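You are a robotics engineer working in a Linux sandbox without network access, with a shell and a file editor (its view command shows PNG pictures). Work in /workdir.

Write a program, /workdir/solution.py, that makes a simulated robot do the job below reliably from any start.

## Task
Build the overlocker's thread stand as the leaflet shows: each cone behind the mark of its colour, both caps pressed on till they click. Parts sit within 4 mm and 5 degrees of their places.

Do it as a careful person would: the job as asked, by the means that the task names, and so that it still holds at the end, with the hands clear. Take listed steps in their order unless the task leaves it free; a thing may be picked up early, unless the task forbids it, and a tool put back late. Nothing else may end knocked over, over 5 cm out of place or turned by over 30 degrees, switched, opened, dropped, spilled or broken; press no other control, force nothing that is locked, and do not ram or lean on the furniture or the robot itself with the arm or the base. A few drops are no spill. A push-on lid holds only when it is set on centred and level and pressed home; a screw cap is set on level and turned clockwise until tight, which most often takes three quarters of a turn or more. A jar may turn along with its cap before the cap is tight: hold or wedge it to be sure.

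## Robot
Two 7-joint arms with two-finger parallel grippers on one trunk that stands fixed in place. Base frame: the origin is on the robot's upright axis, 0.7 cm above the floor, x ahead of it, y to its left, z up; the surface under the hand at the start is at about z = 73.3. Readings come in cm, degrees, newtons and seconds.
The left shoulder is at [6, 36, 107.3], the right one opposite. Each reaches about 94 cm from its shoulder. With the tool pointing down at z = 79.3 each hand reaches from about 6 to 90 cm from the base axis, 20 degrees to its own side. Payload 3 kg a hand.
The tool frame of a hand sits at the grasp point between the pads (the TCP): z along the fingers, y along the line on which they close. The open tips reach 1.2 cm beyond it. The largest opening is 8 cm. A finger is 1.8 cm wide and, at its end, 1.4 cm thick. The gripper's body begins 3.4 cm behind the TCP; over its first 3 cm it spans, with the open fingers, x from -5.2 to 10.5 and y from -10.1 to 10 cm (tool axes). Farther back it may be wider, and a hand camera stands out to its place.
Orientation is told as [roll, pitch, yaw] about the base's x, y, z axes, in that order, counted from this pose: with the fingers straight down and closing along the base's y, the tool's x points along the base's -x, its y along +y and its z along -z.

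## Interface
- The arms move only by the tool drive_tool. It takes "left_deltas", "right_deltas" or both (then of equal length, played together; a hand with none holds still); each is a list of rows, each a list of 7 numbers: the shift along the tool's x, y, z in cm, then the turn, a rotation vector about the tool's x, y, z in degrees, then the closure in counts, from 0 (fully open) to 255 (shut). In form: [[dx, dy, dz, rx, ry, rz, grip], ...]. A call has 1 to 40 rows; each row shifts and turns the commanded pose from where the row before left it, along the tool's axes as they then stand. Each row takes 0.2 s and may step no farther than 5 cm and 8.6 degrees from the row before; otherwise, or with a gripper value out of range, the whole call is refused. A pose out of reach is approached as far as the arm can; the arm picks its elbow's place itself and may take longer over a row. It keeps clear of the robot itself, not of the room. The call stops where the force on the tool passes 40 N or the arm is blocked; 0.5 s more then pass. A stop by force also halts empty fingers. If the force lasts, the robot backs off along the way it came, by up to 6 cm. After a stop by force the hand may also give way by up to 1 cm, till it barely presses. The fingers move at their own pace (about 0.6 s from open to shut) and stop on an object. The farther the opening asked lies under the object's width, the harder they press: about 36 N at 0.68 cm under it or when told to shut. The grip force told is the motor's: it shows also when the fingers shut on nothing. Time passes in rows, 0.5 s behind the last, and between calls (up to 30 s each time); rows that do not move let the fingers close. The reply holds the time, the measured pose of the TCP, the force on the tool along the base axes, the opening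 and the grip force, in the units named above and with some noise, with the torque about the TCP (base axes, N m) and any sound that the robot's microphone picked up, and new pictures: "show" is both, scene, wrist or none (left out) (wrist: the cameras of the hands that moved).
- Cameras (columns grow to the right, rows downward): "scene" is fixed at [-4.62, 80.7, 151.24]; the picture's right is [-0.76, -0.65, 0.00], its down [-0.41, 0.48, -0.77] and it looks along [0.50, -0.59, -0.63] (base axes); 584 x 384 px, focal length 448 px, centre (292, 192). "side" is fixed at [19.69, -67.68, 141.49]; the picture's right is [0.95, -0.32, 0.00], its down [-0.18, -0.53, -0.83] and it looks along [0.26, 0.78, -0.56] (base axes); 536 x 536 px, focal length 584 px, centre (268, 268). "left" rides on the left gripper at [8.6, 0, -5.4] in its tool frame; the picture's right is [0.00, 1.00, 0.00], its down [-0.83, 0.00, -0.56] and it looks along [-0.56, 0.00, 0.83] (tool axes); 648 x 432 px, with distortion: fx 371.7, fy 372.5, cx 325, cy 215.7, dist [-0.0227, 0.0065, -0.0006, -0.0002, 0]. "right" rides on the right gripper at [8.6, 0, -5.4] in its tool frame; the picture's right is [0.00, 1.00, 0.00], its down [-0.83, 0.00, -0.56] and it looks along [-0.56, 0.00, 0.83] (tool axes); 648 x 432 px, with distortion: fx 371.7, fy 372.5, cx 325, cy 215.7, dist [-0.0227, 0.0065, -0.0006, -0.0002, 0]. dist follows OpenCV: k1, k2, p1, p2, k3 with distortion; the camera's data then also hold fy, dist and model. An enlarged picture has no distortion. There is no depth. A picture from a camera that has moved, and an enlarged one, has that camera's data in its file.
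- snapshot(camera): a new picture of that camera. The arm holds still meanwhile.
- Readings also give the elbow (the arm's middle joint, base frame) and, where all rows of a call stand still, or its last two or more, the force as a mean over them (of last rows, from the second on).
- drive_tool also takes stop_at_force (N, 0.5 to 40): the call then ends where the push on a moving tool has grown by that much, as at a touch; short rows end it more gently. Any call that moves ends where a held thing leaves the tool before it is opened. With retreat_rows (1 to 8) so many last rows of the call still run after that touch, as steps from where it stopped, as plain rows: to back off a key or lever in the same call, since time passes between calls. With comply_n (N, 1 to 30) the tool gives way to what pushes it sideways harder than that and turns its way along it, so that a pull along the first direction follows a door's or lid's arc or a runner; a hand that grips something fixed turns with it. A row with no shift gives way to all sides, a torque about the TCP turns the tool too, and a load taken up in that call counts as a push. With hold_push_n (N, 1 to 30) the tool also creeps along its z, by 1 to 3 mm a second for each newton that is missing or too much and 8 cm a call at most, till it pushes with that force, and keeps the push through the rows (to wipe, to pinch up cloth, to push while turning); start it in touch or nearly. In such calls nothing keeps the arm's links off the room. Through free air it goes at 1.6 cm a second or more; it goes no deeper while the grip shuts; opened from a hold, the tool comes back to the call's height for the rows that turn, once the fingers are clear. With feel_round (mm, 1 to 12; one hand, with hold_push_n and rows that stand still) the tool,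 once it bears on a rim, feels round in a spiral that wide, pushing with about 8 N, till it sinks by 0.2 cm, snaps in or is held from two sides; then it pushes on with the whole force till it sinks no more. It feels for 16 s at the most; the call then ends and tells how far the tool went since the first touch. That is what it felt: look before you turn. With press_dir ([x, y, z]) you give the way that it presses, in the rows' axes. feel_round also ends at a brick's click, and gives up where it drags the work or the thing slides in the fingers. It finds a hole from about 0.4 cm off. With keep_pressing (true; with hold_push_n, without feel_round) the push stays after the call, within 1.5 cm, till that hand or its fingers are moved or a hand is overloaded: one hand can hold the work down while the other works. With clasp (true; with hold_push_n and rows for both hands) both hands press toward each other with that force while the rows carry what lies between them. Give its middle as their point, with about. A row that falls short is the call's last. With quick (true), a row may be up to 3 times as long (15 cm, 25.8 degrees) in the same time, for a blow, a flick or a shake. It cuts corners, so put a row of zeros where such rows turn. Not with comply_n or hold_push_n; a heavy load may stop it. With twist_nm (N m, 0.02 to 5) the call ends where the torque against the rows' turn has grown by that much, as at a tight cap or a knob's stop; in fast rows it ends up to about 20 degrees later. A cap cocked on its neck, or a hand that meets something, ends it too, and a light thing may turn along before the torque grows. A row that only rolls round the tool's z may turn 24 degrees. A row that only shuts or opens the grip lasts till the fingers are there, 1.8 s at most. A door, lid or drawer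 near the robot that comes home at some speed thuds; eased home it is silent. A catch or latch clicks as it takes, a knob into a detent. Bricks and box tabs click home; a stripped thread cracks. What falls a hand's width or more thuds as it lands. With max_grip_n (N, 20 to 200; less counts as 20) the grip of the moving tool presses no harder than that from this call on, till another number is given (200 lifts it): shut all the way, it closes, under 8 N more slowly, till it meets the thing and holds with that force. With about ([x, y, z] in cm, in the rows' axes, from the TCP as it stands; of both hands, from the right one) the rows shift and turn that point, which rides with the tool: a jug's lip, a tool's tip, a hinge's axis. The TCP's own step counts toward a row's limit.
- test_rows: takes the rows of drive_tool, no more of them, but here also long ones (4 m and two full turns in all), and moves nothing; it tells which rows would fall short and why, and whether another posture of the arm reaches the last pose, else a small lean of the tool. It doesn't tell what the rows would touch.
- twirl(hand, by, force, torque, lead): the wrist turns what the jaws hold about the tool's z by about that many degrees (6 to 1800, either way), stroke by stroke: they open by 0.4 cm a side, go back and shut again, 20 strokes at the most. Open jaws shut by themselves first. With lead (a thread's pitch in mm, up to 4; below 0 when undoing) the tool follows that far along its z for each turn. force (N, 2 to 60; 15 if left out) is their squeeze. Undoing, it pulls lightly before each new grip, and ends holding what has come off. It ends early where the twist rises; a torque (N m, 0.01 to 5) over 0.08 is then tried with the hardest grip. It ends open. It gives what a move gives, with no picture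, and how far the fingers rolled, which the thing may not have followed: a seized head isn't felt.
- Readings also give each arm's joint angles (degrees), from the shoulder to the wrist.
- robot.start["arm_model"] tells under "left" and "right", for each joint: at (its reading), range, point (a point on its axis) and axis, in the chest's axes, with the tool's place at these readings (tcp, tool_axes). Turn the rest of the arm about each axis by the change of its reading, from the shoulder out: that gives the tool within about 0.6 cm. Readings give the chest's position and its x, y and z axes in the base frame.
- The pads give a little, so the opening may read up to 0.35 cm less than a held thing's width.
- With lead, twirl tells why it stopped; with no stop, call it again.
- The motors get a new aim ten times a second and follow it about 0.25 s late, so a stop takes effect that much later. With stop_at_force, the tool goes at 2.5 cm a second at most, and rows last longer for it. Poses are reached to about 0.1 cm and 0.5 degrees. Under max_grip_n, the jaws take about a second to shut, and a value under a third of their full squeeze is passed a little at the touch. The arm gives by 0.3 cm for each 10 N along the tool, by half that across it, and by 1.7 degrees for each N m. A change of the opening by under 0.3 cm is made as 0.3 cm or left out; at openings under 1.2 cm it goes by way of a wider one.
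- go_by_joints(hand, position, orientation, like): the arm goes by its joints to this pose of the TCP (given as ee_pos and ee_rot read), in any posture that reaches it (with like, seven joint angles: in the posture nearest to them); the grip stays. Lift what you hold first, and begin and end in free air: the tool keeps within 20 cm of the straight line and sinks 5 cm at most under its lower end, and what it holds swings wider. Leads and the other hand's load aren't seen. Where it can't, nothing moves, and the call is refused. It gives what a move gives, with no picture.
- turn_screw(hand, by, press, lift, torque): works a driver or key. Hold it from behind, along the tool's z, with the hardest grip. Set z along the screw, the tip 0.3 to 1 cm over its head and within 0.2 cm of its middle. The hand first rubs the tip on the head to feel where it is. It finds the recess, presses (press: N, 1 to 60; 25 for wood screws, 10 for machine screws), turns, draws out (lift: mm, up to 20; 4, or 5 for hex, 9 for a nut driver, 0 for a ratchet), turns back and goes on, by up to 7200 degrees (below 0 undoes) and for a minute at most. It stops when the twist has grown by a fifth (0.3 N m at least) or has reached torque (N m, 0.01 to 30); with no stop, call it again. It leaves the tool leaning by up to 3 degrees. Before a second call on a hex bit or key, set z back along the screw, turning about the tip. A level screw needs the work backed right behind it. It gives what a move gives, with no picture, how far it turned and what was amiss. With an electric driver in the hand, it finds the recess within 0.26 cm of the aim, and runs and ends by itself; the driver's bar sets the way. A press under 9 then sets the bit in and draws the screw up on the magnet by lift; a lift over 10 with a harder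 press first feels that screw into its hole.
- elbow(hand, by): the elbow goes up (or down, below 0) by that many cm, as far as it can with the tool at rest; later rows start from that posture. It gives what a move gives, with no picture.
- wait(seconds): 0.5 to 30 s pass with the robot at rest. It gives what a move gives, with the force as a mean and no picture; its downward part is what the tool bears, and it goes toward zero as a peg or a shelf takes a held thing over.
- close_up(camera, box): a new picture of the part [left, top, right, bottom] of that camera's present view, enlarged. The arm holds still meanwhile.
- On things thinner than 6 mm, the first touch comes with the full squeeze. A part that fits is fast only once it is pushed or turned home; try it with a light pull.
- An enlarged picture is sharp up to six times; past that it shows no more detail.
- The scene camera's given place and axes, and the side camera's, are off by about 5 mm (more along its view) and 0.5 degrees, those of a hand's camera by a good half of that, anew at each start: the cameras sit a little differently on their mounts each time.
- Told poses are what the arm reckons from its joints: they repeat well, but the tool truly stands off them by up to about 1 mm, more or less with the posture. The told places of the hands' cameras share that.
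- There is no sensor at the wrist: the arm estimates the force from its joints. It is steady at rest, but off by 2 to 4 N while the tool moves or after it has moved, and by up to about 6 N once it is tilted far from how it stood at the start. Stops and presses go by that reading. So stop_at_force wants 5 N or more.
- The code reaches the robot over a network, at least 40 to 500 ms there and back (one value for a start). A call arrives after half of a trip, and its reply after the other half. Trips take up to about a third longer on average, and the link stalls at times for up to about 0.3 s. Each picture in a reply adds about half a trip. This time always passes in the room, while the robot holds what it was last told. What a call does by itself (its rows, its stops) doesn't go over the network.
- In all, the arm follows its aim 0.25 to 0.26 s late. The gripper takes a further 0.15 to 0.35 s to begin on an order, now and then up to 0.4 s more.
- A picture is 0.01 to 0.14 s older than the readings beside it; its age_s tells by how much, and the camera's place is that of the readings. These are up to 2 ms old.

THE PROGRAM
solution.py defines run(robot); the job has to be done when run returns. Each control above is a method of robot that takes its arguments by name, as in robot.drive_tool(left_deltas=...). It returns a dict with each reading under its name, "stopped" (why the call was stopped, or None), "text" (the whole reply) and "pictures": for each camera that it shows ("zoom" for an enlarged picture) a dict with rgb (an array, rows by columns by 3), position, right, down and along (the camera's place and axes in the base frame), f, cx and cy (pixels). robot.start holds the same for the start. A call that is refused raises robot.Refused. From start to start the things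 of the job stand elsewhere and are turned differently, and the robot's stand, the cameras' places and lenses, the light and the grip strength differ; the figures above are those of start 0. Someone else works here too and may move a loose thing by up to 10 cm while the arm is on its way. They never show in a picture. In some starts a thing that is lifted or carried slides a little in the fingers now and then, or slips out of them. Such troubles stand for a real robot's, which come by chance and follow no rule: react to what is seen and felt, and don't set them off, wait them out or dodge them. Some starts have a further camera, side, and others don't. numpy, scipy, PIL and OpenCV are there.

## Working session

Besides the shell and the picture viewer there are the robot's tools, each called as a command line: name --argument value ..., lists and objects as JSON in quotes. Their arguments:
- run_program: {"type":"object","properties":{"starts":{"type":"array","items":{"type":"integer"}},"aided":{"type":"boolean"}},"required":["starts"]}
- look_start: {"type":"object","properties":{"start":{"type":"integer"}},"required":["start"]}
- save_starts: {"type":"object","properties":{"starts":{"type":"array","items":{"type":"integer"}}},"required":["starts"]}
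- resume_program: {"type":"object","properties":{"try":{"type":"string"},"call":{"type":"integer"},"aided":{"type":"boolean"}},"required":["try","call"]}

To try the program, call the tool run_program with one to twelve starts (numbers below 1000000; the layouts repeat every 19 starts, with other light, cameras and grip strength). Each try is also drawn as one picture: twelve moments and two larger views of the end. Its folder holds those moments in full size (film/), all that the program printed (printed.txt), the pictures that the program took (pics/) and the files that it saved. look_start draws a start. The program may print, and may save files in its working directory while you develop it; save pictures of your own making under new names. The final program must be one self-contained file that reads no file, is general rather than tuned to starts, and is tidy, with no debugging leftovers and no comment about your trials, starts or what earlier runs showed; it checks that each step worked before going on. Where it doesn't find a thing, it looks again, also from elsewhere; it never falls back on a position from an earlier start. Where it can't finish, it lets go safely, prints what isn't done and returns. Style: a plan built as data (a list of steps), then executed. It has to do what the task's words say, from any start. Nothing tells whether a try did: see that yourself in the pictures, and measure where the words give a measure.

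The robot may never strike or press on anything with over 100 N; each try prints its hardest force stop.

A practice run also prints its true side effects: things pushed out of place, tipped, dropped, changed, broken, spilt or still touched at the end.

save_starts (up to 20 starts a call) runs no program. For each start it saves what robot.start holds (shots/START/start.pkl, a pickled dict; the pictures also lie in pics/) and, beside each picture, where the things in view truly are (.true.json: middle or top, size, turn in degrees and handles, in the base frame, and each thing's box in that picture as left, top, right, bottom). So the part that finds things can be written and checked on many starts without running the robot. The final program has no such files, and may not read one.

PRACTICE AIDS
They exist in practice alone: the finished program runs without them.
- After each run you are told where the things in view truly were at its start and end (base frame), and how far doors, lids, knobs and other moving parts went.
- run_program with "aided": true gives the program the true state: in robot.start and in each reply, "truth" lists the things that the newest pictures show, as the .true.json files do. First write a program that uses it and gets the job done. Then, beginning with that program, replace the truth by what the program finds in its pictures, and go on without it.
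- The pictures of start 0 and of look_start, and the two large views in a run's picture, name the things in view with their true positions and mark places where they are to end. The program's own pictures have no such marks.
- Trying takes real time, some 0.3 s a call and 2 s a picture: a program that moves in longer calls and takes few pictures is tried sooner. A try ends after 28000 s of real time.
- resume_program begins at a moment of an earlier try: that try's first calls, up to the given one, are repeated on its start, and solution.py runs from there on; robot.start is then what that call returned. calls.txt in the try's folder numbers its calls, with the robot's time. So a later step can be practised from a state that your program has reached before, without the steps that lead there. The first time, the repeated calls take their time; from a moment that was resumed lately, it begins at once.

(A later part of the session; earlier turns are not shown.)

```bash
SKINS[CONE] = np.r_[column(2.7, 0, 4), column(2.5, 4, 7), column(2.3, 7, 9.7), column(1.1, 9.7, 10.5)]
SKINS[RAIL] = box_skin(RAIL_SIZE)
STAND_SKIN = np.concatenate([slab((-5.6, -18.8, -PLATE_THICKNESS), (3.6, 18.8, 0))]
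                            + [column(0.4, 0, PIN_HEIGHT, (0, y)) for y in PIN_Y]
                            + [column(1.2, 0, SOCKET_HEIGHT, (0, y)) for y in SOCKET_Y])
LEAFLET_SKIN = grid([0], span(LEAFLET_SIZE[0] / 2 + 0.5, 1.2), np.linspace(0, LEAFLET_SIZE[1], 25)) \
    @ turn([0, LEAFLET_LEAN, 0]).T
LEAFLET_PROP = np.concatenate([grid(np.arange(0.47 * z, 23 - 0.37 * z, 1.5), (-19, 19), [z]) for z in range(0, 27, 2)])


def box_distance(points, boxes):
    """The least distance between the points and the boxes; below 0 if a point lies in one."""
    near = points[np.all((points > boxes[:, 0].min(0) - 4) & (points < boxes[:, 1].max(0) + 4), 1)]
    if not len(near):
        return 4.0
    gaps = np.maximum(boxes[:, :1] - near, near - boxes[:, 1:])
    return min(4.0, float((norm(np.maximum(gaps, 0), axis=2) + np.minimum(gaps.max(2), 0)).min()))


class Room:
    """What is known about the things on the table."""

    def __init__(self, stand, marks):
        self.stand, self.marks = stand, marks
        self.leaflet = self.block = None
        self.edges = np.array([[-40.0, -75.0], [50.0, 75.0]])     # of the table, in the stand's frame
        self.clutter = np.zeros((0, 3))
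        self.loose, self.mounted = [], {}

    @property
    def table_z(self):
        return self.stand.p[2] - PLATE_THICKNESS

    def on_table(self, place):
        local = self.stand.inverse()(place)[..., :2]
        inside = np.all((local > self.edges[0]) & (local < self.edges[1]), -1)
        if self.leaflet is None:
            return inside
        behind = self.leaflet.inverse()(place)
        return inside & ((behind[..., 0] < 0) | (abs(behind[..., 1]) > LEAFLET_SIZE[0] / 2))

    def floor_at(self, place):
        """The height of what a thing rests on at that place; of the table for no place; None off it."""
        if place is None:
            return self.table_z
        x, y, _ = self.stand.inverse()(place)
        if -5.6 < x < 3.6 and abs(y) < 18.8:
            return self.stand.p[2]
        return self.table_z if self.on_table(place) else None

    def hide_leaflet(self, view):
        if self.leaflet is not None:
            view.hide(self.leaflet(LEAFLET_SKIN))

    def colour_map(self, views, colours, places):
        """How often each place is seen, and in which share of the pictures in one of these colours."""
        hits, seen = np.zeros(len(places)), np.zeros(len(places))
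        for view in views:
            pixels = view.project(places)
            shown = view.shows(pixels)
            seen += shown
            hits += shown & view.lookup(np.any([view.mask(colour) for colour in colours], 0), pixels)
        return seen, hits / np.maximum(seen, 1)

    def read_fixtures(self, views):
        """Finds the table's edges, the leaflet, the masts' block and things that aren't part of the job."""
        local = grid(np.arange(-40, 50), np.arange(-75, 75), [-PLATE_THICKNESS])
        _, green = self.colour_map(views, ["table"], self.stand(local))
        patches = cv2.morphologyEx((green > 0.4).reshape(90, 150).astype(np.uint8), cv2.MORPH_OPEN, np.ones((4, 4)))
        top = local[patches.ravel() > 0, :2]
        if len(top):
            self.edges = np.array([top.min(0) - 1, top.max(0)])
        self.leaflet = find_leaflet(views, self.stand, self.table_z) or self.leaflet
        block, score = find_bar(views, BLOCK, BLOCK_SIZE, "wood", [self.table_z], self.on_table)
        self.block = block if score > 0.3 else None
        self.loose = [] if self.block is None else [
            Part(MAST, "steel", self.block * Pose([0, y, BLOCK_FLOOR])) for y in BLOCK_HOLES_Y]

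    def read_clutter(self, views):
        places = self.stand(grid(*(np.arange(a, b) for a, b in self.edges.T), [0]))
        _, share = self.colour_map(views, ["red", "blue", "yellow"], places)
        known = np.concatenate([self.stand(STAND_SKIN)] + [[part.centre] for part in self.loose])
        strange = [place for place in places[(share > 0.7) & self.on_table(places)]
                   if norm((known - place)[:, :2], axis=1).min() > 8]
        self.clutter = np.reshape(strange, (-1, 3)) + 3.5 * UP

    def read_rail(self, views):
        floors = [self.table_z, self.table_z + RAIL_REST_HEIGHT]
        pose, score = find_bar(views, RAIL.shape, RAIL_SIZE, "cream", floors, self.on_table)
        self.loose = [part for part in self.loose if part.kind is not RAIL]
        if score > 0.4:
            self.loose.append(Part(RAIL, "cream", pose, score))

    def read_round_parts(self, view, wanted=None):
        """Brings the list of loose parts up to date. The wanted kind may lie any way up."""
        self.hide_leaflet(view)
        for kind, colour in ROUND_PARTS:
            for part in find_round(view, kind, colour, self.floor_at, kind is wanted):
                if any(norm((part.centre - other.centre)[:2]) < 2.5 for other in self.mounted.values()):
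                    continue
                same = [other for other in self.loose if (other.kind, other.colour) == (kind, colour)
                        and norm(other.centre - part.centre) < 1.7 * kind.radius]
                if all(part.score > other.score or norm(other.centre - part.centre) > 1 and part.score > 0.8
                       for other in same):
                    self.loose = [other for other in self.loose if other not in same] + [part]

    def points(self, without=None):
        """Points on everything that the arms have to keep clear of."""
        clouds = [self.stand(STAND_SKIN), self.clutter]
        clouds += [part.pose(SKINS[part.kind]) for part in self.loose + list(self.mounted.values())
                   if part is not without]
        if self.leaflet is not None:
            clouds += [self.leaflet(LEAFLET_SKIN), self.leaflet(LEAFLET_PROP)]
        if self.block is not None:
            clouds.append(self.block(box_skin(BLOCK_SIZE)))
        return np.concatenate(clouds)

    def clearance(self, arm, poses, joints, opening, points, held=None):
        """The least distance from the arm, and from what it holds, to the room at these poses."""
        boxes, least = hand_boxes(opening), 4.0
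        centres, radii = arm.linkage.balls(joints)
        to_stand = self.stand.inverse()
        for pose, balls in zip(poses, centres):
            body = pose(BODY_CORNERS)
            high = points[points[:, 2] > (balls[:, 2] - radii).min() - 4]
            least = min(least, box_distance(pose.inverse()(points), boxes),
                        (norm(high[:, None] - balls, axis=2) - radii).min(initial=9) - 0.5,
                        body[:, 2].min() - self.table_z, (balls[:, 2] - radii).min() - self.table_z - 0.5,
                        self.edges[1, 0] - max(to_stand(body)[:, 0].max(), (to_stand(balls)[:, 0] + radii).max()))
            if held:
                skin = SKINS[held.kind]
                least = min(least, box_distance((pose * held.pose).inverse()(points),
                                                np.array([[skin.min(0), skin.max(0)]])))
            if least < 0:
                break
        return least


E
cat > src/7_job.py <<'E'
# ---------------------------------------------------------------- the plan

@dataclass(frozen=True)
class Step:
    """One part to be set on. Places are in the stand's frame."""
    name: str
    kind: Kind
    colour: str
    y: float
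    seat: float         # the height of its foot when it is home
    entry: float        # the height of its foot when it meets its pin or socket
    finish: str         # "slide": let it slide home, "set": lower it till it rests, "click": press it home


def make_plan(marks):
    sides = list(zip(("left", "right"), SOCKET_Y))
    return ([Step(f"dish on pin {n}", DISH, "black", y, 0.0, PIN_HEIGHT, "slide") for n, y in enumerate(PIN_Y, 1)]
            + [Step(f"adapter on pin {n}", ADAPTER, "white", y, 0.3, PIN_HEIGHT, "slide")
               for n, y in enumerate(PIN_Y, 1)]
            + [Step(f"{colour} cone", CONE, colour, y, 0.3, PIN_HEIGHT, "set") for colour, y in zip(marks, PIN_Y)]
            + [Step(f"{side} mast", MAST, "steel", y, 0.0, SOCKET_HEIGHT, "set") for side, y in sides]
            + [Step("guide rail", RAIL, "cream", 0.0, MAST_SHOULDER, MAST_LENGTH, "set")]
            + [Step(f"{side} cap", CAP, "orange", y, MAST_SHOULDER + RAIL.height, MAST_LENGTH, "click")
               for side, y in sides])


# ---------------------------------------------------------------- doing it

HOVER = 6.0
PITCHES = (0, 12, -12, 24, -24, 34)


@dataclass(eq=False)
class Grasp:
    arm: Arm
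    part: Part
    tool: Pose
    opening: float
    cost: float


class Builder:
    def __init__(self, robot):
        self.link = Link(robot)
        self.arms = [Arm(self.link, side) for side in ("left", "right")]
        self.room = None

    # ------------------------------------------------------------ getting about

    def travel(self, arm, goal):
        """Goes up, across and down to the goal, as low as is safely clear."""
        for other in self.arms:
            if other is not arm and goal is not arm.parking and norm(other.pose.p - other.parking.p) > 3:
                self.travel(other, other.parking)
        start, step = arm.pose, 3.0 if arm.held else 4.5
        if self.room is None:
            across = arm.linkage.sweep(start, goal, step)
        else:
            points, routes = self.room.points(), []
            for z in self.room.table_z + np.arange(4 if arm.held else 16, 50, 3.0):
                ends = [pose.shifted(UP * max(z - pose.p[2], 0)) for pose in (start, goal)]
                across = ends[:1] + arm.linkage.sweep(*ends, step)
                joints, _ = arm.linkage.solve(across)
                gap = self.room.clearance(arm, across, joints, arm.width, points, arm.held)
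                routes.append((gap, across))
                if gap > 2.2:
                    break
            across = max(routes, key=lambda route: route[0])[1]
        poses = across[:1] + across + across[-1:] + [goal, goal]
        arm.move([(pose, step + 0.3) for pose in poses])

    def cheapest(self, arm, poses, costs, rises, opening, points, least_gap=0.25):
        """The pose of least cost among those from which the arm can rise so far, clear of the room."""
        stacks = [[pose.shifted(UP * rise) for rise in rises] for pose in poses]
        joints, strain = arm.linkage.solve([pose for stack in stacks for pose in stack])
        joints, costs = joints.reshape(len(poses), -1, 7), costs + strain.reshape(len(poses), -1).max(1)
        best, best_cost = None, np.inf
        for i in np.argsort(costs):
            if costs[i] >= best_cost:
                break
            gap = self.room.clearance(arm, stacks[i], joints[i], opening, points)
            cost = costs[i] + 2 * max(least_gap + 1.2 - gap, 0) ** 2
            if gap > least_gap and cost < best_cost:
                best, best_cost = poses[i], cost
        return best, best_cost

    def look_at(self, arms, point, distance, pitch, yaw):
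        """A picture of the point from about that distance and direction, or None if no arm gets there."""
        changes = grid((0, 6, -6), span(30, 10), span(40, 20))
        poses = []
        for farther, steeper, turned in changes:
            R = tool_axes(0, pitch + steeper, yaw + turned)
            poses.append(Pose(point - R @ CAMERA([0, -0.1 * distance, distance + farther]), R))
        costs = abs(changes) @ [0.1, 0.06, 0.03]
        options = [(*self.cheapest(arm, poses, costs, [0], FULL_OPENING, self.room.points(), 2.5), arm) for arm in arms]
        pose, _, arm = min(options, key=lambda option: option[1])
        if pose is None:
            return None
        self.travel(arm, pose)
        return arm.look()

    # ------------------------------------------------------------ looking round

    def find_the_stand(self):
        chest_z = self.arms[0].linkage.shoulder[2]
        for x, y in ((58, 15), (55, -5), (60, 35), (45, 15), (55, -25), (45, -10)):
            arm = self.arms[0 if y > 0 else 1]
            self.travel(arm, Pose([x, y, chest_z + 9], tool_axes(0, 20, 0)))
            view = arm.look()
            stand, marks = find_stand(view, view.pose.p[2] - 50)
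            if stand is not None:
                return Room(stand, marks)
        raise Trouble("the stand is nowhere to be seen")

    def overview(self, arm):
        """Pictures of this arm's half of the table, from high up."""
        stand = self.room.stand
        for x, y in ((-10, 8), (12, 8), (16, 40), (-10, 40)):
            view = self.look_at([arm], stand([x, arm.sign * y, 0]), 50, 25, stand.heading)
            if view is not None:
                yield view

    def calibrate_camera(self, arm, views):
        """Corrects the camera's mount and colours; returns all its pictures so corrected."""
        stand = self.room.stand
        sights = [(28, -5, -10), (28, 25, -30), (28, 5, 55), (28, 5, -100), (34, 15, 20), (34, 15, -60), (24, 10, 0)]
        for n, (distance, pitch, yaw) in enumerate(sights, 1):
            view = self.look_at([arm], stand([-2, 0, 0]), distance, pitch, stand.heading + arm.sign * yaw)
            views = views + [view] * (view is not None)
            pose, mount = calibrate(stand, views) if n >= 4 else (None, None)
            if pose is not None:
                arm.stand, arm.mount = pose, mount
                arm.tint = np.median([view.balance() for view in views], 0)
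                for view in views:
                    view.pose = view.told * mount
                    view.balance(arm.tint)
                return views
        raise Trouble(f"the {arm.side} camera doesn't get a clear sight of the stand")

    def survey(self):
        room = self.room = self.find_the_stand()
        left, right = self.arms
        left_views, right_views = list(self.overview(left)), list(self.overview(right))
        room.read_fixtures(left_views + right_views)
        views = self.calibrate_camera(right, right_views) + self.calibrate_camera(left, left_views)
        room.stand = level((left.stand.p + right.stand.p) / 2, (left.stand.heading + right.stand.heading) / 2)
        room.read_fixtures(views)
        for view in views:
            room.read_round_parts(view)
        room.read_rail(views)
        room.read_clutter(views)

    def candidates(self, step):
        return [part for part in self.room.loose if (part.kind, part.colour) == (step.kind, step.colour)]

    def look_for(self, step):
        """Looks over the whole table till a part for this step shows."""
        views = []
        for view in itertools.chain(*(self.overview(arm) for arm in self.arms)):
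            views.append(view)
            self.room.read_round_parts(view, step.kind)
            if step.kind is RAIL:
                self.room.read_rail(views)
            if self.candidates(step):
                return
        raise Trouble(f"no {step.kind.name} is to be seen")

    # ------------------------------------------------------------ choosing a grasp

    def seat_poses(self, arm, step, grip):
        """The tool's poses that hold a part, gripped like this, upright on its seat, and their costs."""
        headings = (0, 180) if step.kind is RAIL else range(0, 360, 15)
        poses = [arm.stand * level([0, step.y, step.seat], heading) * grip.inverse() for heading in headings]
        askew = np.array([wrapped(lean_and_yaw(pose.R)[1] - arm.stand.heading) for pose in poses])
        return poses, (askew / 60) ** 2 * (step.kind is not RAIL)

    @staticmethod
    def release_rise(step, grip):
        """How far over its seat a part is let go, so that the palm stays clear of the pins."""
        if step.finish != "slide":
            return 0.0
        palm = grip.inverse()(grid((-2.2, 2.2), [0], [-3.4]))[:, 2].min()
        return max(0.0, PIN_HEIGHT + 0.45 - palm - step.seat)

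    def choose_seat_pose(self, arm, step, grip, without=None):
        poses, costs = self.seat_poses(arm, step, grip)
        rises = np.linspace(self.release_rise(step, grip), step.entry - step.seat + 3, 3)
        return self.cheapest(arm, poses, costs, rises, step.kind.width + 1.0, self.room.points(without), 0.1)

    def grasp_poses(self, part, pitch):
        """The ways to take the part with the tool pitched like this, and their costs."""
        kind = part.kind
        if kind is RAIL:
            ways = [(part.pose([0, y, 0]), part.pose.heading + yaw, abs(y) / 2)
                    for y in span(6, 0.75) for yaw in (90, -90)]
        else:
            ways = [(part.pose(UP * kind.hold_at) - UP * kind.hold_at, yaw, 0.0) for yaw in range(0, 360, 10)]
        height = kind.hold_at + 0.1 * (pitch != 0)
        return ([Pose(foot + UP * height, tool_axes(0, pitch, yaw)) for foot, yaw, _ in ways],
                np.array([cost for _, _, cost in ways]))

    def choose_grasp(self, step):
        """The easiest way to take a part for this step such that the same arm can set it on."""
        best = None
        for pitch, arm in itertools.product(PITCHES, self.arms):
            seat_cost = None
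            for part in self.candidates(step):
                cost = abs(pitch) / 15 + 4 * max(0.7 - part.score, 0) \
                    - self.room.stand.inverse()(part.centre)[1] / 10
                if best and cost + (seat_cost or 0) >= best.cost:
                    continue
                poses, costs = self.grasp_poses(part, pitch)
                twists = np.array([arm.linkage.polar(pose)[3] for pose in poses])
                opening = min(2 * part.kind.radius + 1.5, FULL_OPENING)
                tool, grasp_cost = self.cheapest(arm, poses, costs + (twists / 150) ** 2, (0, 2, 4, HOVER, 12),
                                                 opening, self.room.points(part))
                if tool is None:
                    continue
                if seat_cost is None:
                    _, seat_cost = self.choose_seat_pose(arm, step, tool.inverse() * part.pose, part)
                cost += grasp_cost + seat_cost
                if cost < (best.cost if best else np.inf):
                    best = Grasp(arm, part, tool, opening, cost)
        return best

    # ------------------------------------------------------------ taking a part

    def measure_resting(self, view, part, within):
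        """The pose of a loose part from near by, or None if it isn't where it was."""
        kind = part.kind
        if kind is RAIL:
            frame = Pose([*view.tool.p[:2], part.pose.p[2]], part.pose.R)
            changes = grid(span(within, 0.08), span(within, 0.08), [0], [0], [0], span(1, 0.5))
            pose, _ = search(kind.shape, [view], part.pose, frame, changes, 0.08)
            pose, support = refine(kind.shape, [view], pose, frame, (0.5, 0.5, 0.1, 0, 0, 1))
        else:
            pose, support = fit_resting([view], kind, part.pose, within)
            if kind is not MAST and colour_share(view, kind, part.colour, pose)[0] < 0.25:
                support = 0.0
        return pose if support > 0.45 else None

    def take(self, grasp):
        arm, part, room = grasp.arm, grasp.part, self.room
        arm.opening = FULL_OPENING
        self.travel(arm, grasp.tool.shifted(UP * HOVER))
        view = arm.look()
        pose = self.measure_resting(view, part, 0.7)
        if pose is None:
            room.loose.remove(part)
            room.read_round_parts(view, part.kind)
            raise Trouble(f"the {part.kind.name} isn't where it was")
        tool = grasp.tool.shifted((pose * part.pose.inverse())(grasp.tool.p) - grasp.tool.p)
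        if part.kind is RAIL:
            tool = pose * part.pose.inverse() * grasp.tool
        part.pose = pose
        arm.opening = grasp.opening
        near = tool.shifted(UP * (part.kind.height - part.kind.hold_at + 1.8))
        arm.settle(near, 0.1, 2.0)
        if arm.drive([(tool, 0.5)], stop_at_force=10)["stopped"] and arm.pose.p[2] > tool.p[2] + 0.2:
            raise Trouble(f"the hand met something on its way down to the {part.kind.name}")
        arm.settle(tool, 0.1)
        arm.set_opening(0)
        if abs(arm.width - part.kind.width + 0.1) > 0.45:
            arm.set_opening(grasp.opening)
            raise Trouble(f"the fingers didn't close on the {part.kind.name}")
        grip = arm.pose.inverse() * part.pose
        if part.kind is not RAIL:
            grip.p[1] = 0.0
        arm.held = Part(part.kind, part.colour, grip)
        room.loose.remove(part)
        lifted = arm.pose.shifted(UP * 3.5)
        arm.move([(lifted, 0.7), (lifted.shifted(UP * 2), 2.0)])

    # ------------------------------------------------------------ setting a part on

    def measure_grip(self, arm, views):
        """Finds how the held part sits in the fingers."""
        held, tool = arm.held, arm.pose
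        shape = held.kind.shape
        freedom = (0.2, 0.03, 0.2, 0.3, 2.0, 0.3)
        best = refine(shape, views, tool * held.pose, tool, freedom, (6, 4, 3, 2, 2))
        for shift, tilt in ((0.4, 4), (1.2, 20)):
            if best[1] > 0.7:
                break
            changes = grid(span(shift, shift / 7), [0], span(shift, shift / 7), [0], span(tilt, tilt / 8), [0])
            pose, _ = search(shape, views, tool * held.pose, tool, changes, shift / 6)
            best = max(best, refine(shape, views, pose, tool, freedom, (8, 6, 4, 3, 2, 2)), key=lambda fit: fit[1])
        if best[1] > 0.35:
            held.pose = tool.inverse() * best[0]
        return best[1]

    def measure_stand(self, arm, views):
        """The stand's pose as this arm sees it from where it is."""
        frame = Pose([*arm.pose.p[:2], arm.stand.p[2]])
        for view in views:
            for part in self.room.mounted.values():
                view.hide(part.pose(SKINS[part.kind]))
            if arm.held:
                view.hide((arm.pose * arm.held.pose)(SKINS[arm.held.kind]))
        pose, support = refine(STAND, views, arm.stand, frame, (0.1, 0.1, 0.03, 0, 0, 0.05), (5, 4, 3, 2))
        return pose if support > 0.5 and norm(pose.p - arm.stand.p) < 0.35 else arm.stand

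    def aim(self, arm, step):
        """Looks at the held part and at its seat; returns the tool's pose with the part home, and the seat."""
        kind, views = step.kind, [arm.look()]
        part = arm.pose * arm.held.pose
        if kind in (MAST, CAP):
            views.append(arm.look_closer(views[0], part(grid((-1.5, 1.5), (-1.5, 1.5), (-2, 2.5)))))
        self.measure_grip(arm, views)
        seat = self.measure_stand(arm, views) * Pose([0, step.y, step.seat])
        part = arm.pose * arm.held.pose
        axes = swing(part.axis, UP) @ part.R
        if kind is RAIL:
            axes = seat.R @ turn([0, 0, 180 * round(wrapped(part.heading - seat.heading) / 180)])
        return Pose(seat.p, axes) * arm.held.pose.inverse(), seat

    def set_on(self, arm, step):
        depth = step.entry - step.seat
        home, _ = self.choose_seat_pose(arm, step, arm.held.pose)
        if home is None:
            raise Trouble(f"the {arm.side} arm doesn't get the {step.kind.name} to its seat")
        self.travel(arm, home.shifted(UP * (depth + 2.5)))
        home, _ = self.aim(arm, step)
        for aside in np.r_[np.zeros((2, 3)), ring(0.12, 0, 6)]:
            arm.settle(home.shifted(UP * (depth + 0.7)), 0.1)
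            home, seat = self.aim(arm, step)
            aimed = home.shifted(aside)
            arm.settle(aimed.shifted(UP * (depth + 0.35)), 0.03)
            end = aimed.shifted(UP * (self.release_rise(step, arm.held.pose) or -0.3))
            legs = [(aimed.shifted(UP * (depth - 0.5)), 0.12), (end.shifted(UP * 0.7), 0.5), (end, 0.12)]
            reply = arm.drive(legs, stop_at_force=9)
            if not reply["stopped"] or arm.pose.p[2] - home.p[2] < 0.6 * depth:
                break
            arm.move([(arm.pose.shifted(UP * 0.8), 0.5)])
        else:
            raise Trouble(f"the {step.kind.name} doesn't go on")
        if step.finish == "click":
            arm.drive([(arm.pose, 1.0)] * 10, hold_push_n=28)
        part = Part(step.kind, step.colour, Pose(seat.p, (arm.pose * arm.held.pose).R))
        arm.held = None
        arm.set_opening(arm.width + 1.2)
        self.room.mounted[step] = part
        arm.move([(arm.pose.shifted(UP * 5), 1.5)])
        arm.set_opening(FULL_OPENING)
        self.check_seated(arm, step, part)

    def check_seated(self, arm, step, part):
        view = arm.look()
        frame = Pose(part.centre)
        pose, _ = search(part.kind.shape, [view], part.pose, frame, grid([0], [0], np.arange(-0.5, 5, 0.1), [0], [0], [0]), 0.1)
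        return refine(part.kind.shape, [view], pose, frame, (0.05, 0.05, 0.3, 1, 1, 0.1))

    def carry_out(self, step):
        for _ in range(3):
            try:
                if not self.candidates(step):
                    self.look_for(step)
                grasp = self.choose_grasp(step)
                if grasp is None:
                    raise Trouble(f"no hand gets at the {step.kind.name}")
                self.take(grasp)
                self.set_on(grasp.arm, step)
                return True
            except Trouble as trouble:
                print(f"{step.name}: {trouble}")
                if any(arm.held for arm in self.arms):
                    raise
        return False


def run(robot):
    builder = Builder(robot)
    builder.survey()
    for step in make_plan(builder.room.marks):
        builder.carry_out(step)
E
cat > src_dev/debug.py <<'E'
import pickle, time, traceback
np.set_printoptions(precision=2, suppress=True, linewidth=200)
DBG = {"n": 0, "truth": None, "img": 0, "log": open("log.txt", "w"), "fits": []}
NAMES = {"dish": "cone dish", "adapter": "cone adapter", "cone": "overlock cone", "mast": "stand mast", "rail": "thread guide rail", "cap": "mast cap"}
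def print(*a):
    DBG["log"].write(" ".join(str(x) for x in a) + "\n"); DBG["log"].flush()
def vs_truth(kind, pose):
    c = pose(UP * kind.height / 2)
    ts = [t for t in DBG["truth"] or [] if t["name"] == NAMES[kind.name]]
    s = f"at {c} tilt {angle_between(pose.axis, UP):.1f}"
    if not ts: return s
    t = min(ts, key=lambda t: norm(c - t["centre"]))
    return s + f" err {c - t['centre']} truetilt {t['tilt']}"
def draw(tag, views, items):
    for view in views:
        im = np.ascontiguousarray(view.rgb[..., ::-1].astype(np.uint8))
        for (shape, pose), col in zip(items, [(0, 255, 255), (255, 0, 255), (0, 0, 255)] * 9):
            if pose is None: continue
            for p in view.project(pose(shape.edges(view, pose)[0])): im[int(p[1] + .5), int(p[0] + .5)] = col
        cv2.imwrite(f"d{getattr(view, 'n', DBG['n']):03d}_{tag}.jpg", im, [cv2.IMWRITE_JPEG_QUALITY, 92])
def wrap(cls, name):
    def deco(f):
        old = getattr(cls, name, None)
        if old is not None: setattr(cls, name, lambda self, *a, **k: f(old, self, *a, **k))
    return deco
USUAL = ("left_", "right_", "chest", "time_s", "text", "truth", "pictures", "stopped", "taken")
@wrap(Link, "call")
def _(old, self, name, **k):
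    r = old(self, name, **k); DBG["n"] += 1
    if r.get("truth"): DBG["truth"] = r["truth"]
    if "left_ee_pos" in r:
        s = "left" if "left_deltas" in k or k.get("hand") == "left" else "right"
        extra = {a: b for a, b in r.items() if not a.startswith(USUAL) and "joints allow" not in a and "mean" not in a}
        opts = {a: b for a, b in k.items() if "deltas" not in a}
        print(f"   #{DBG['n']} {r['time_s']} {s[0]}{len(k.get(s + '_deltas', []))}", opts or "", r[s + "_ee_pos"], r[s + "_ee_rot"], "F", r[s + "_wrist_force"], "w", r[s + "_gripper_width"], r[s + "_finger_force"],
              "q", [round(q) for q in r[s + "_joint angles"]], "STOP " + r["stopped"] if r["stopped"] else "", extra or "")
    return r
@wrap(Arm, "view_of")
def _(old, self, picture):
    v = old(self, picture); v.n = DBG["n"]
    meta = {k: x for k, x in picture.items() if k != "rgb"}
    pickle.dump(dict(png=cv2.imencode(".png", picture["rgb"])[1], meta=meta, tool=(v.tool.p, v.tool.R), mount=(self.mount.p, self.mount.R), tint=self.tint, width=self.width, side=self.side,
                     truth=DBG["truth"], held=self.held and (self.held.kind.name, self.held.colour, self.held.pose.p, self.held.pose.R), stand=getattr(self, "stand", None) and (self.stand.p, self.stand.R)), open(f"v{v.n:03d}.pkl", "wb"))
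    return v
@wrap(Builder, "survey")
def _(old, self):
    old(self); r = self.room
    print("@ stand", r.stand.p, r.stand.heading, r.marks, "edges", r.edges.ravel(), "clutter", len(r.clutter), "L-R", self.arms[0].stand.p - self.arms[1].stand.p, "leaflet", r.leaflet and r.stand.inverse()(r.leaflet.p))
    for p in r.loose: print("@  ", p.kind.name, p.colour, round(p.score, 2), vs_truth(p.kind, p.pose))
@wrap(Builder, "carry_out")
def _(old, self, step):
    print("@ ===", step.name, f"cpu {time.process_time():.0f}"); r = old(self, step); print("@ result", step.name, r); return r
@wrap(Builder, "take")
def _(old, self, g):
    print("@ take", g.arm.side, g.part.kind.name, g.part.centre, "lean,yaw", *lean_and_yaw(g.tool.R), f"cost {g.cost:.1f}"); return old(self, g)
_refine = refine
def refine(*a, **k):
    r = _refine(*a, **k); DBG["last"] = r; return r
@wrap(Builder, "measure_resting")
def _(old, self, view, part, *a):
    pose = old(self, view, part, *a); draw("rest", [view], [(part.kind.shape, DBG["last"][0])])
    print("@ resting", part.kind.name, f"v{view.n} sup {DBG['last'][1]:.2f}", pose is not None, vs_truth(part.kind, DBG["last"][0]), "moved", DBG["last"][0].p - part.pose.p); return pose
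@wrap(Builder, "measure_grip")
def _(old, self, arm, views):
    r = old(self, arm, views); h = arm.held; draw("grip", views, [(h.kind.shape, arm.pose * h.pose)])
    print("@ grip", h.kind.name, f"v{views[0].n} sup {r:.2f}", "foot", h.pose.p, "axis", np.degrees(h.pose.axis[:2]), vs_truth(h.kind, arm.pose * h.pose)); return r
@wrap(Builder, "measure_stand")
def _(old, self, arm, views):
    p = old(self, arm, views); print(f"@ stand sup {DBG['last'][1]:.2f}", DBG["last"][0].p - arm.stand.p, round(p.heading - arm.stand.heading, 2)); return p
@wrap(Builder, "check_seated")
def _(old, self, arm, step, part):
    r = old(self, arm, step, part); p, s = DBG["last"]
    print("@ seated", part.kind.name, f"v{DBG['n']} sup {s:.2f}", "local", arm.stand.inverse()(p.p) - [0, step.y, step.seat], vs_truth(part.kind, p)); return r
_run = run
def run(robot):
    DBG["truth"] = robot.start.get("truth")
    try: _run(robot)
    except Exception: print("@ CRASH", traceback.format_exc())
    r = robot.snapshot(camera="scene")
    pickle.dump(r.get("truth"), open("end.pkl", "wb"))
E
./build.py debug; python3 -c "import lib"; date
```

```text
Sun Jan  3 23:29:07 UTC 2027
```

run_program --starts '[0]' --aided true

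```text
start 0: the program ran to its end; ended at 906 s after 472 calls; force stops 0; side effects: none; picture: runs/005_start0/film.png
truly, at the start (base frame, cm): cone dish middle [41.9, 23.6, 73.9], turned 18.0 degrees; cone adapter middle [32.6, 18.8, 74.9], turned -53.0 degrees; overlock cone middle [48.0, 58.9, 78.5], turned -104.0 degrees; cone dish middle [60.1, -23.8, 73.9], turned -92.0 degrees; cone adapter middle [51.7, -13.5, 74.9], turned 61.0 degrees; overlock cone middle [31.4, 41.3, 78.5], turned -162.0 degrees; cone dish middle [62.5, 1.8, 73.9], turned -158.0 degrees; cone adapter middle [33.0, 10.4, 74.9], turned 169.0 degrees; overlock cone middle [37.8, 54.9, 78.5], turned -104.0 degrees; cone dish middle [37.6, -4.8, 73.9], turned 44.0 degrees; cone adapter middle [37.5, -16.8, 74.9], turned 94.0 degrees; overlock cone middle [50.8, 47.4, 78.5], turned -74.0 degrees; stand mast middle [62.9, -6.1, 83.0], turned -80.0 degrees; stand mast middle [64.0, -12.4, 83.0], turned -80.0 degrees; thread guide rail middle [58.2, 41.6, 75.0], turned -80.0 degrees; mast cap middle [39.1, 37.3, 74.3], turned 128.0 degrees
truly, at the end (base frame, cm): cone dish middle [50.3, 31.5, 75.3], turned 27.0 degrees; cone adapter middle [50.3, 31.4, 76.7], turned -13.0 degrees; overlock cone middle [50.2, 31.4, 80.3], turned -139.0 degrees; cone dish middle [52.9, 16.5, 75.3], turned -113.0 degrees; cone adapter middle [52.9, 16.5, 76.7], turned 41.0 degrees; overlock cone middle [51.5, 24.0, 80.3], turned 178.0 degrees; cone dish middle [54.2, 9.0, 75.3], turned -121.0 degrees; cone adapter middle [51.5, 24.0, 76.7], turned 73.0 degrees; overlock cone middle [52.8, 16.6, 80.3], turned -169.0 degrees; cone dish middle [51.6, 24.0, 75.3], turned -20.0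 degrees; cone adapter middle [54.2, 9.1, 76.7], turned 75.0 degrees; overlock cone middle [54.2, 9.1, 80.3], turned -108.0 degrees; stand mast middle [49.3, 37.2, 84.0], turned -34.0 degrees; stand mast middle [55.2, 3.3, 84.0], turned -35.0 degrees; thread guide rail middle [52.3, 20.2, 91.7], turned 100.0 degrees; mast cap middle [49.3, 37.2, 93.2], turned 168.0 degrees
```

```bash
cd /workdir && ls && wc -l src/* && cat build.py src_dev/debug.py
```

```text
arm0.py
base.py
build.py
cal0.py
cal1.pkl
cal1.py
col.py
leaf.py
lib.py
lst.py
meas.py
mont.py
old
pics
runs
shots
solution.py
src
src_dev
start0
t1.py
t2.py
t3.py
v
   15 src/0_head.py
   88 src/1_geometry.py
  243 src/2_pictures.py
   80 src/3_things.py
  184 src/4_finding.py
  216 src/5_arm.py
  162 src/6_room.py
  375 src/7_job.py
 1363 total
#!/usr/bin/env python3
import glob,sys
s=''.join(open(f).read() for f in sorted(glob.glob('src/*.py'))).rstrip()+'\n'
open('lib.py','w').write(s)
for a in sys.argv[1:]: s+='\n\n'+open(f'src_dev/{a}.py').read()
open('solution.py','w').write(s)
import pickle, time, traceback
np.set_printoptions(precision=2, suppress=True, linewidth=200)
DBG = {"n": 0, "truth": None, "img": 0, "log": open("log.txt", "w"), "fits": []}
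NAMES = {"dish": "cone dish", "adapter": "cone adapter", "cone": "overlock cone", "mast": "stand mast", "rail": "thread guide rail", "cap": "mast cap"}
def print(*a):
    DBG["log"].write(" ".join(str(x) for x in a) + "\n"); DBG["log"].flush()
def vs_truth(kind, pose):
    c = pose(UP * kind.height / 2)
    ts = [t for t in DBG["truth"] or [] if t["name"] == NAMES[kind.name]]
    s = f"at {c} tilt {angle_between(pose.axis, UP):.1f}"
    if not ts: return s
    t = min(ts, key=lambda t: norm(c - t["centre"]))
    return s + f" err {c - t['centre']} truetilt {t['tilt']}"
def draw(tag, views, items):
    for view in views:
        im = np.ascontiguousarray(view.rgb[..., ::-1].astype(np.uint8))
        for (shape, pose), col in zip(items, [(0, 255, 255), (255, 0, 255), (0, 0, 255)] * 9):
            if pose is None: continue
            for p in view.project(pose(shape.edges(view, pose)[0])): im[int(p[1] + .5), int(p[0] + .5)] = col
        cv2.imwrite(f"d{getattr(view, 'n', DBG['n']):03d}_{tag}.jpg", im, [cv2.IMWRITE_JPEG_QUALITY, 92])
def wrap(cls, name):
    def deco(f):
        old = getattr(cls, name, None)
        if old is not None: setattr(cls, name, lambda self, *a, **k: f(old, self, *a, **k))
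    return deco
USUAL = ("left_", "right_", "chest", "time_s", "text", "truth", "pictures", "stopped", "taken")
@wrap(Link, "call")
def _(old, self, name, **k):
    r = old(self, name, **k); DBG["n"] += 1
    if r.get("truth"): DBG["truth"] = r["truth"]
    if "left_ee_pos" in r:
        s = "left" if "left_deltas" in k or k.get("hand") == "left" else "right"
        extra = {a: b for a, b in r.items() if not a.startswith(USUAL) and "joints allow" not in a and "mean" not in a}
        opts = {a: b for a, b in k.items() if "deltas" not in a}
        print(f"   #{DBG['n']} {r['time_s']} {s[0]}{len(k.get(s + '_deltas', []))}", opts or "", r[s + "_ee_pos"], r[s + "_ee_rot"], "F", r[s + "_wrist_force"], "w", r[s + "_gripper_width"], r[s + "_finger_force"],
              "q", [round(q) for q in r[s + "_joint angles"]], "STOP " + r["stopped"] if r["stopped"] else "", extra or "")
    return r
@wrap(Arm, "view_of")
def _(old, self, picture):
    v = old(self, picture); v.n = DBG["n"]
    meta = {k: x for k, x in picture.items() if k != "rgb"}
    pickle.dump(dict(png=cv2.imencode(".png", picture["rgb"])[1], meta=meta, tool=(v.tool.p, v.tool.R), mount=(self.mount.p, self.mount.R), tint=self.tint, width=self.width, side=self.side,
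                     truth=DBG["truth"], held=self.held and (self.held.kind.name, self.held.colour, self.held.pose.p, self.held.pose.R), stand=getattr(self, "stand", None) and (self.stand.p, self.stand.R)), open(f"v{v.n:03d}.pkl", "wb"))
    return v
@wrap(Builder, "survey")
def _(old, self):
    old(self); r = self.room
    print("@ stand", r.stand.p, r.stand.heading, r.marks, "edges", r.edges.ravel(), "clutter", len(r.clutter), "L-R", self.arms[0].stand.p - self.arms[1].stand.p, "leaflet", r.leaflet and r.stand.inverse()(r.leaflet.p))
    for p in r.loose: print("@  ", p.kind.name, p.colour, round(p.score, 2), vs_truth(p.kind, p.pose))
@wrap(Builder, "carry_out")
def _(old, self, step):
    print("@ ===", step.name, f"cpu {time.process_time():.0f}"); r = old(self, step); print("@ result", step.name, r); return r
@wrap(Builder, "take")
def _(old, self, g):
    print("@ take", g.arm.side, g.part.kind.name, g.part.centre, "lean,yaw", *lean_and_yaw(g.tool.R), f"cost {g.cost:.1f}"); return old(self, g)
_refine = refine
def refine(*a, **k):
    r = _refine(*a, **k); DBG["last"] = r; return r
@wrap(Builder, "measure_resting")
def _(old, self, view, part, *a):
    pose = old(self, view, part, *a); draw("rest", [view], [(part.kind.shape, DBG["last"][0])])
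    print("@ resting", part.kind.name, f"v{view.n} sup {DBG['last'][1]:.2f}", pose is not None, vs_truth(part.kind, DBG["last"][0]), "moved", DBG["last"][0].p - part.pose.p); return pose
@wrap(Builder, "measure_grip")
def _(old, self, arm, views):
    r = old(self, arm, views); h = arm.held; draw("grip", views, [(h.kind.shape, arm.pose * h.pose)])
    print("@ grip", h.kind.name, f"v{views[0].n} sup {r:.2f}", "foot", h.pose.p, "axis", np.degrees(h.pose.axis[:2]), vs_truth(h.kind, arm.pose * h.pose)); return r
@wrap(Builder, "measure_stand")
def _(old, self, arm, views):
    p = old(self, arm, views); print(f"@ stand sup {DBG['last'][1]:.2f}", DBG["last"][0].p - arm.stand.p, round(p.heading - arm.stand.heading, 2)); return p
@wrap(Builder, "check_seated")
def _(old, self, arm, step, part):
    r = old(self, arm, step, part); p, s = DBG["last"]
    print("@ seated", part.kind.name, f"v{DBG['n']} sup {s:.2f}", "local", arm.stand.inverse()(p.p) - [0, step.y, step.seat], vs_truth(part.kind, p)); return r
_run = run
def run(robot):
    DBG["truth"] = robot.start.get("truth")
    try: _run(robot)
    except Exception: print("@ CRASH", traceback.format_exc())
    r = robot.snapshot(camera="scene")
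    pickle.dump(r.get("truth"), open("end.pkl", "wb"))
```

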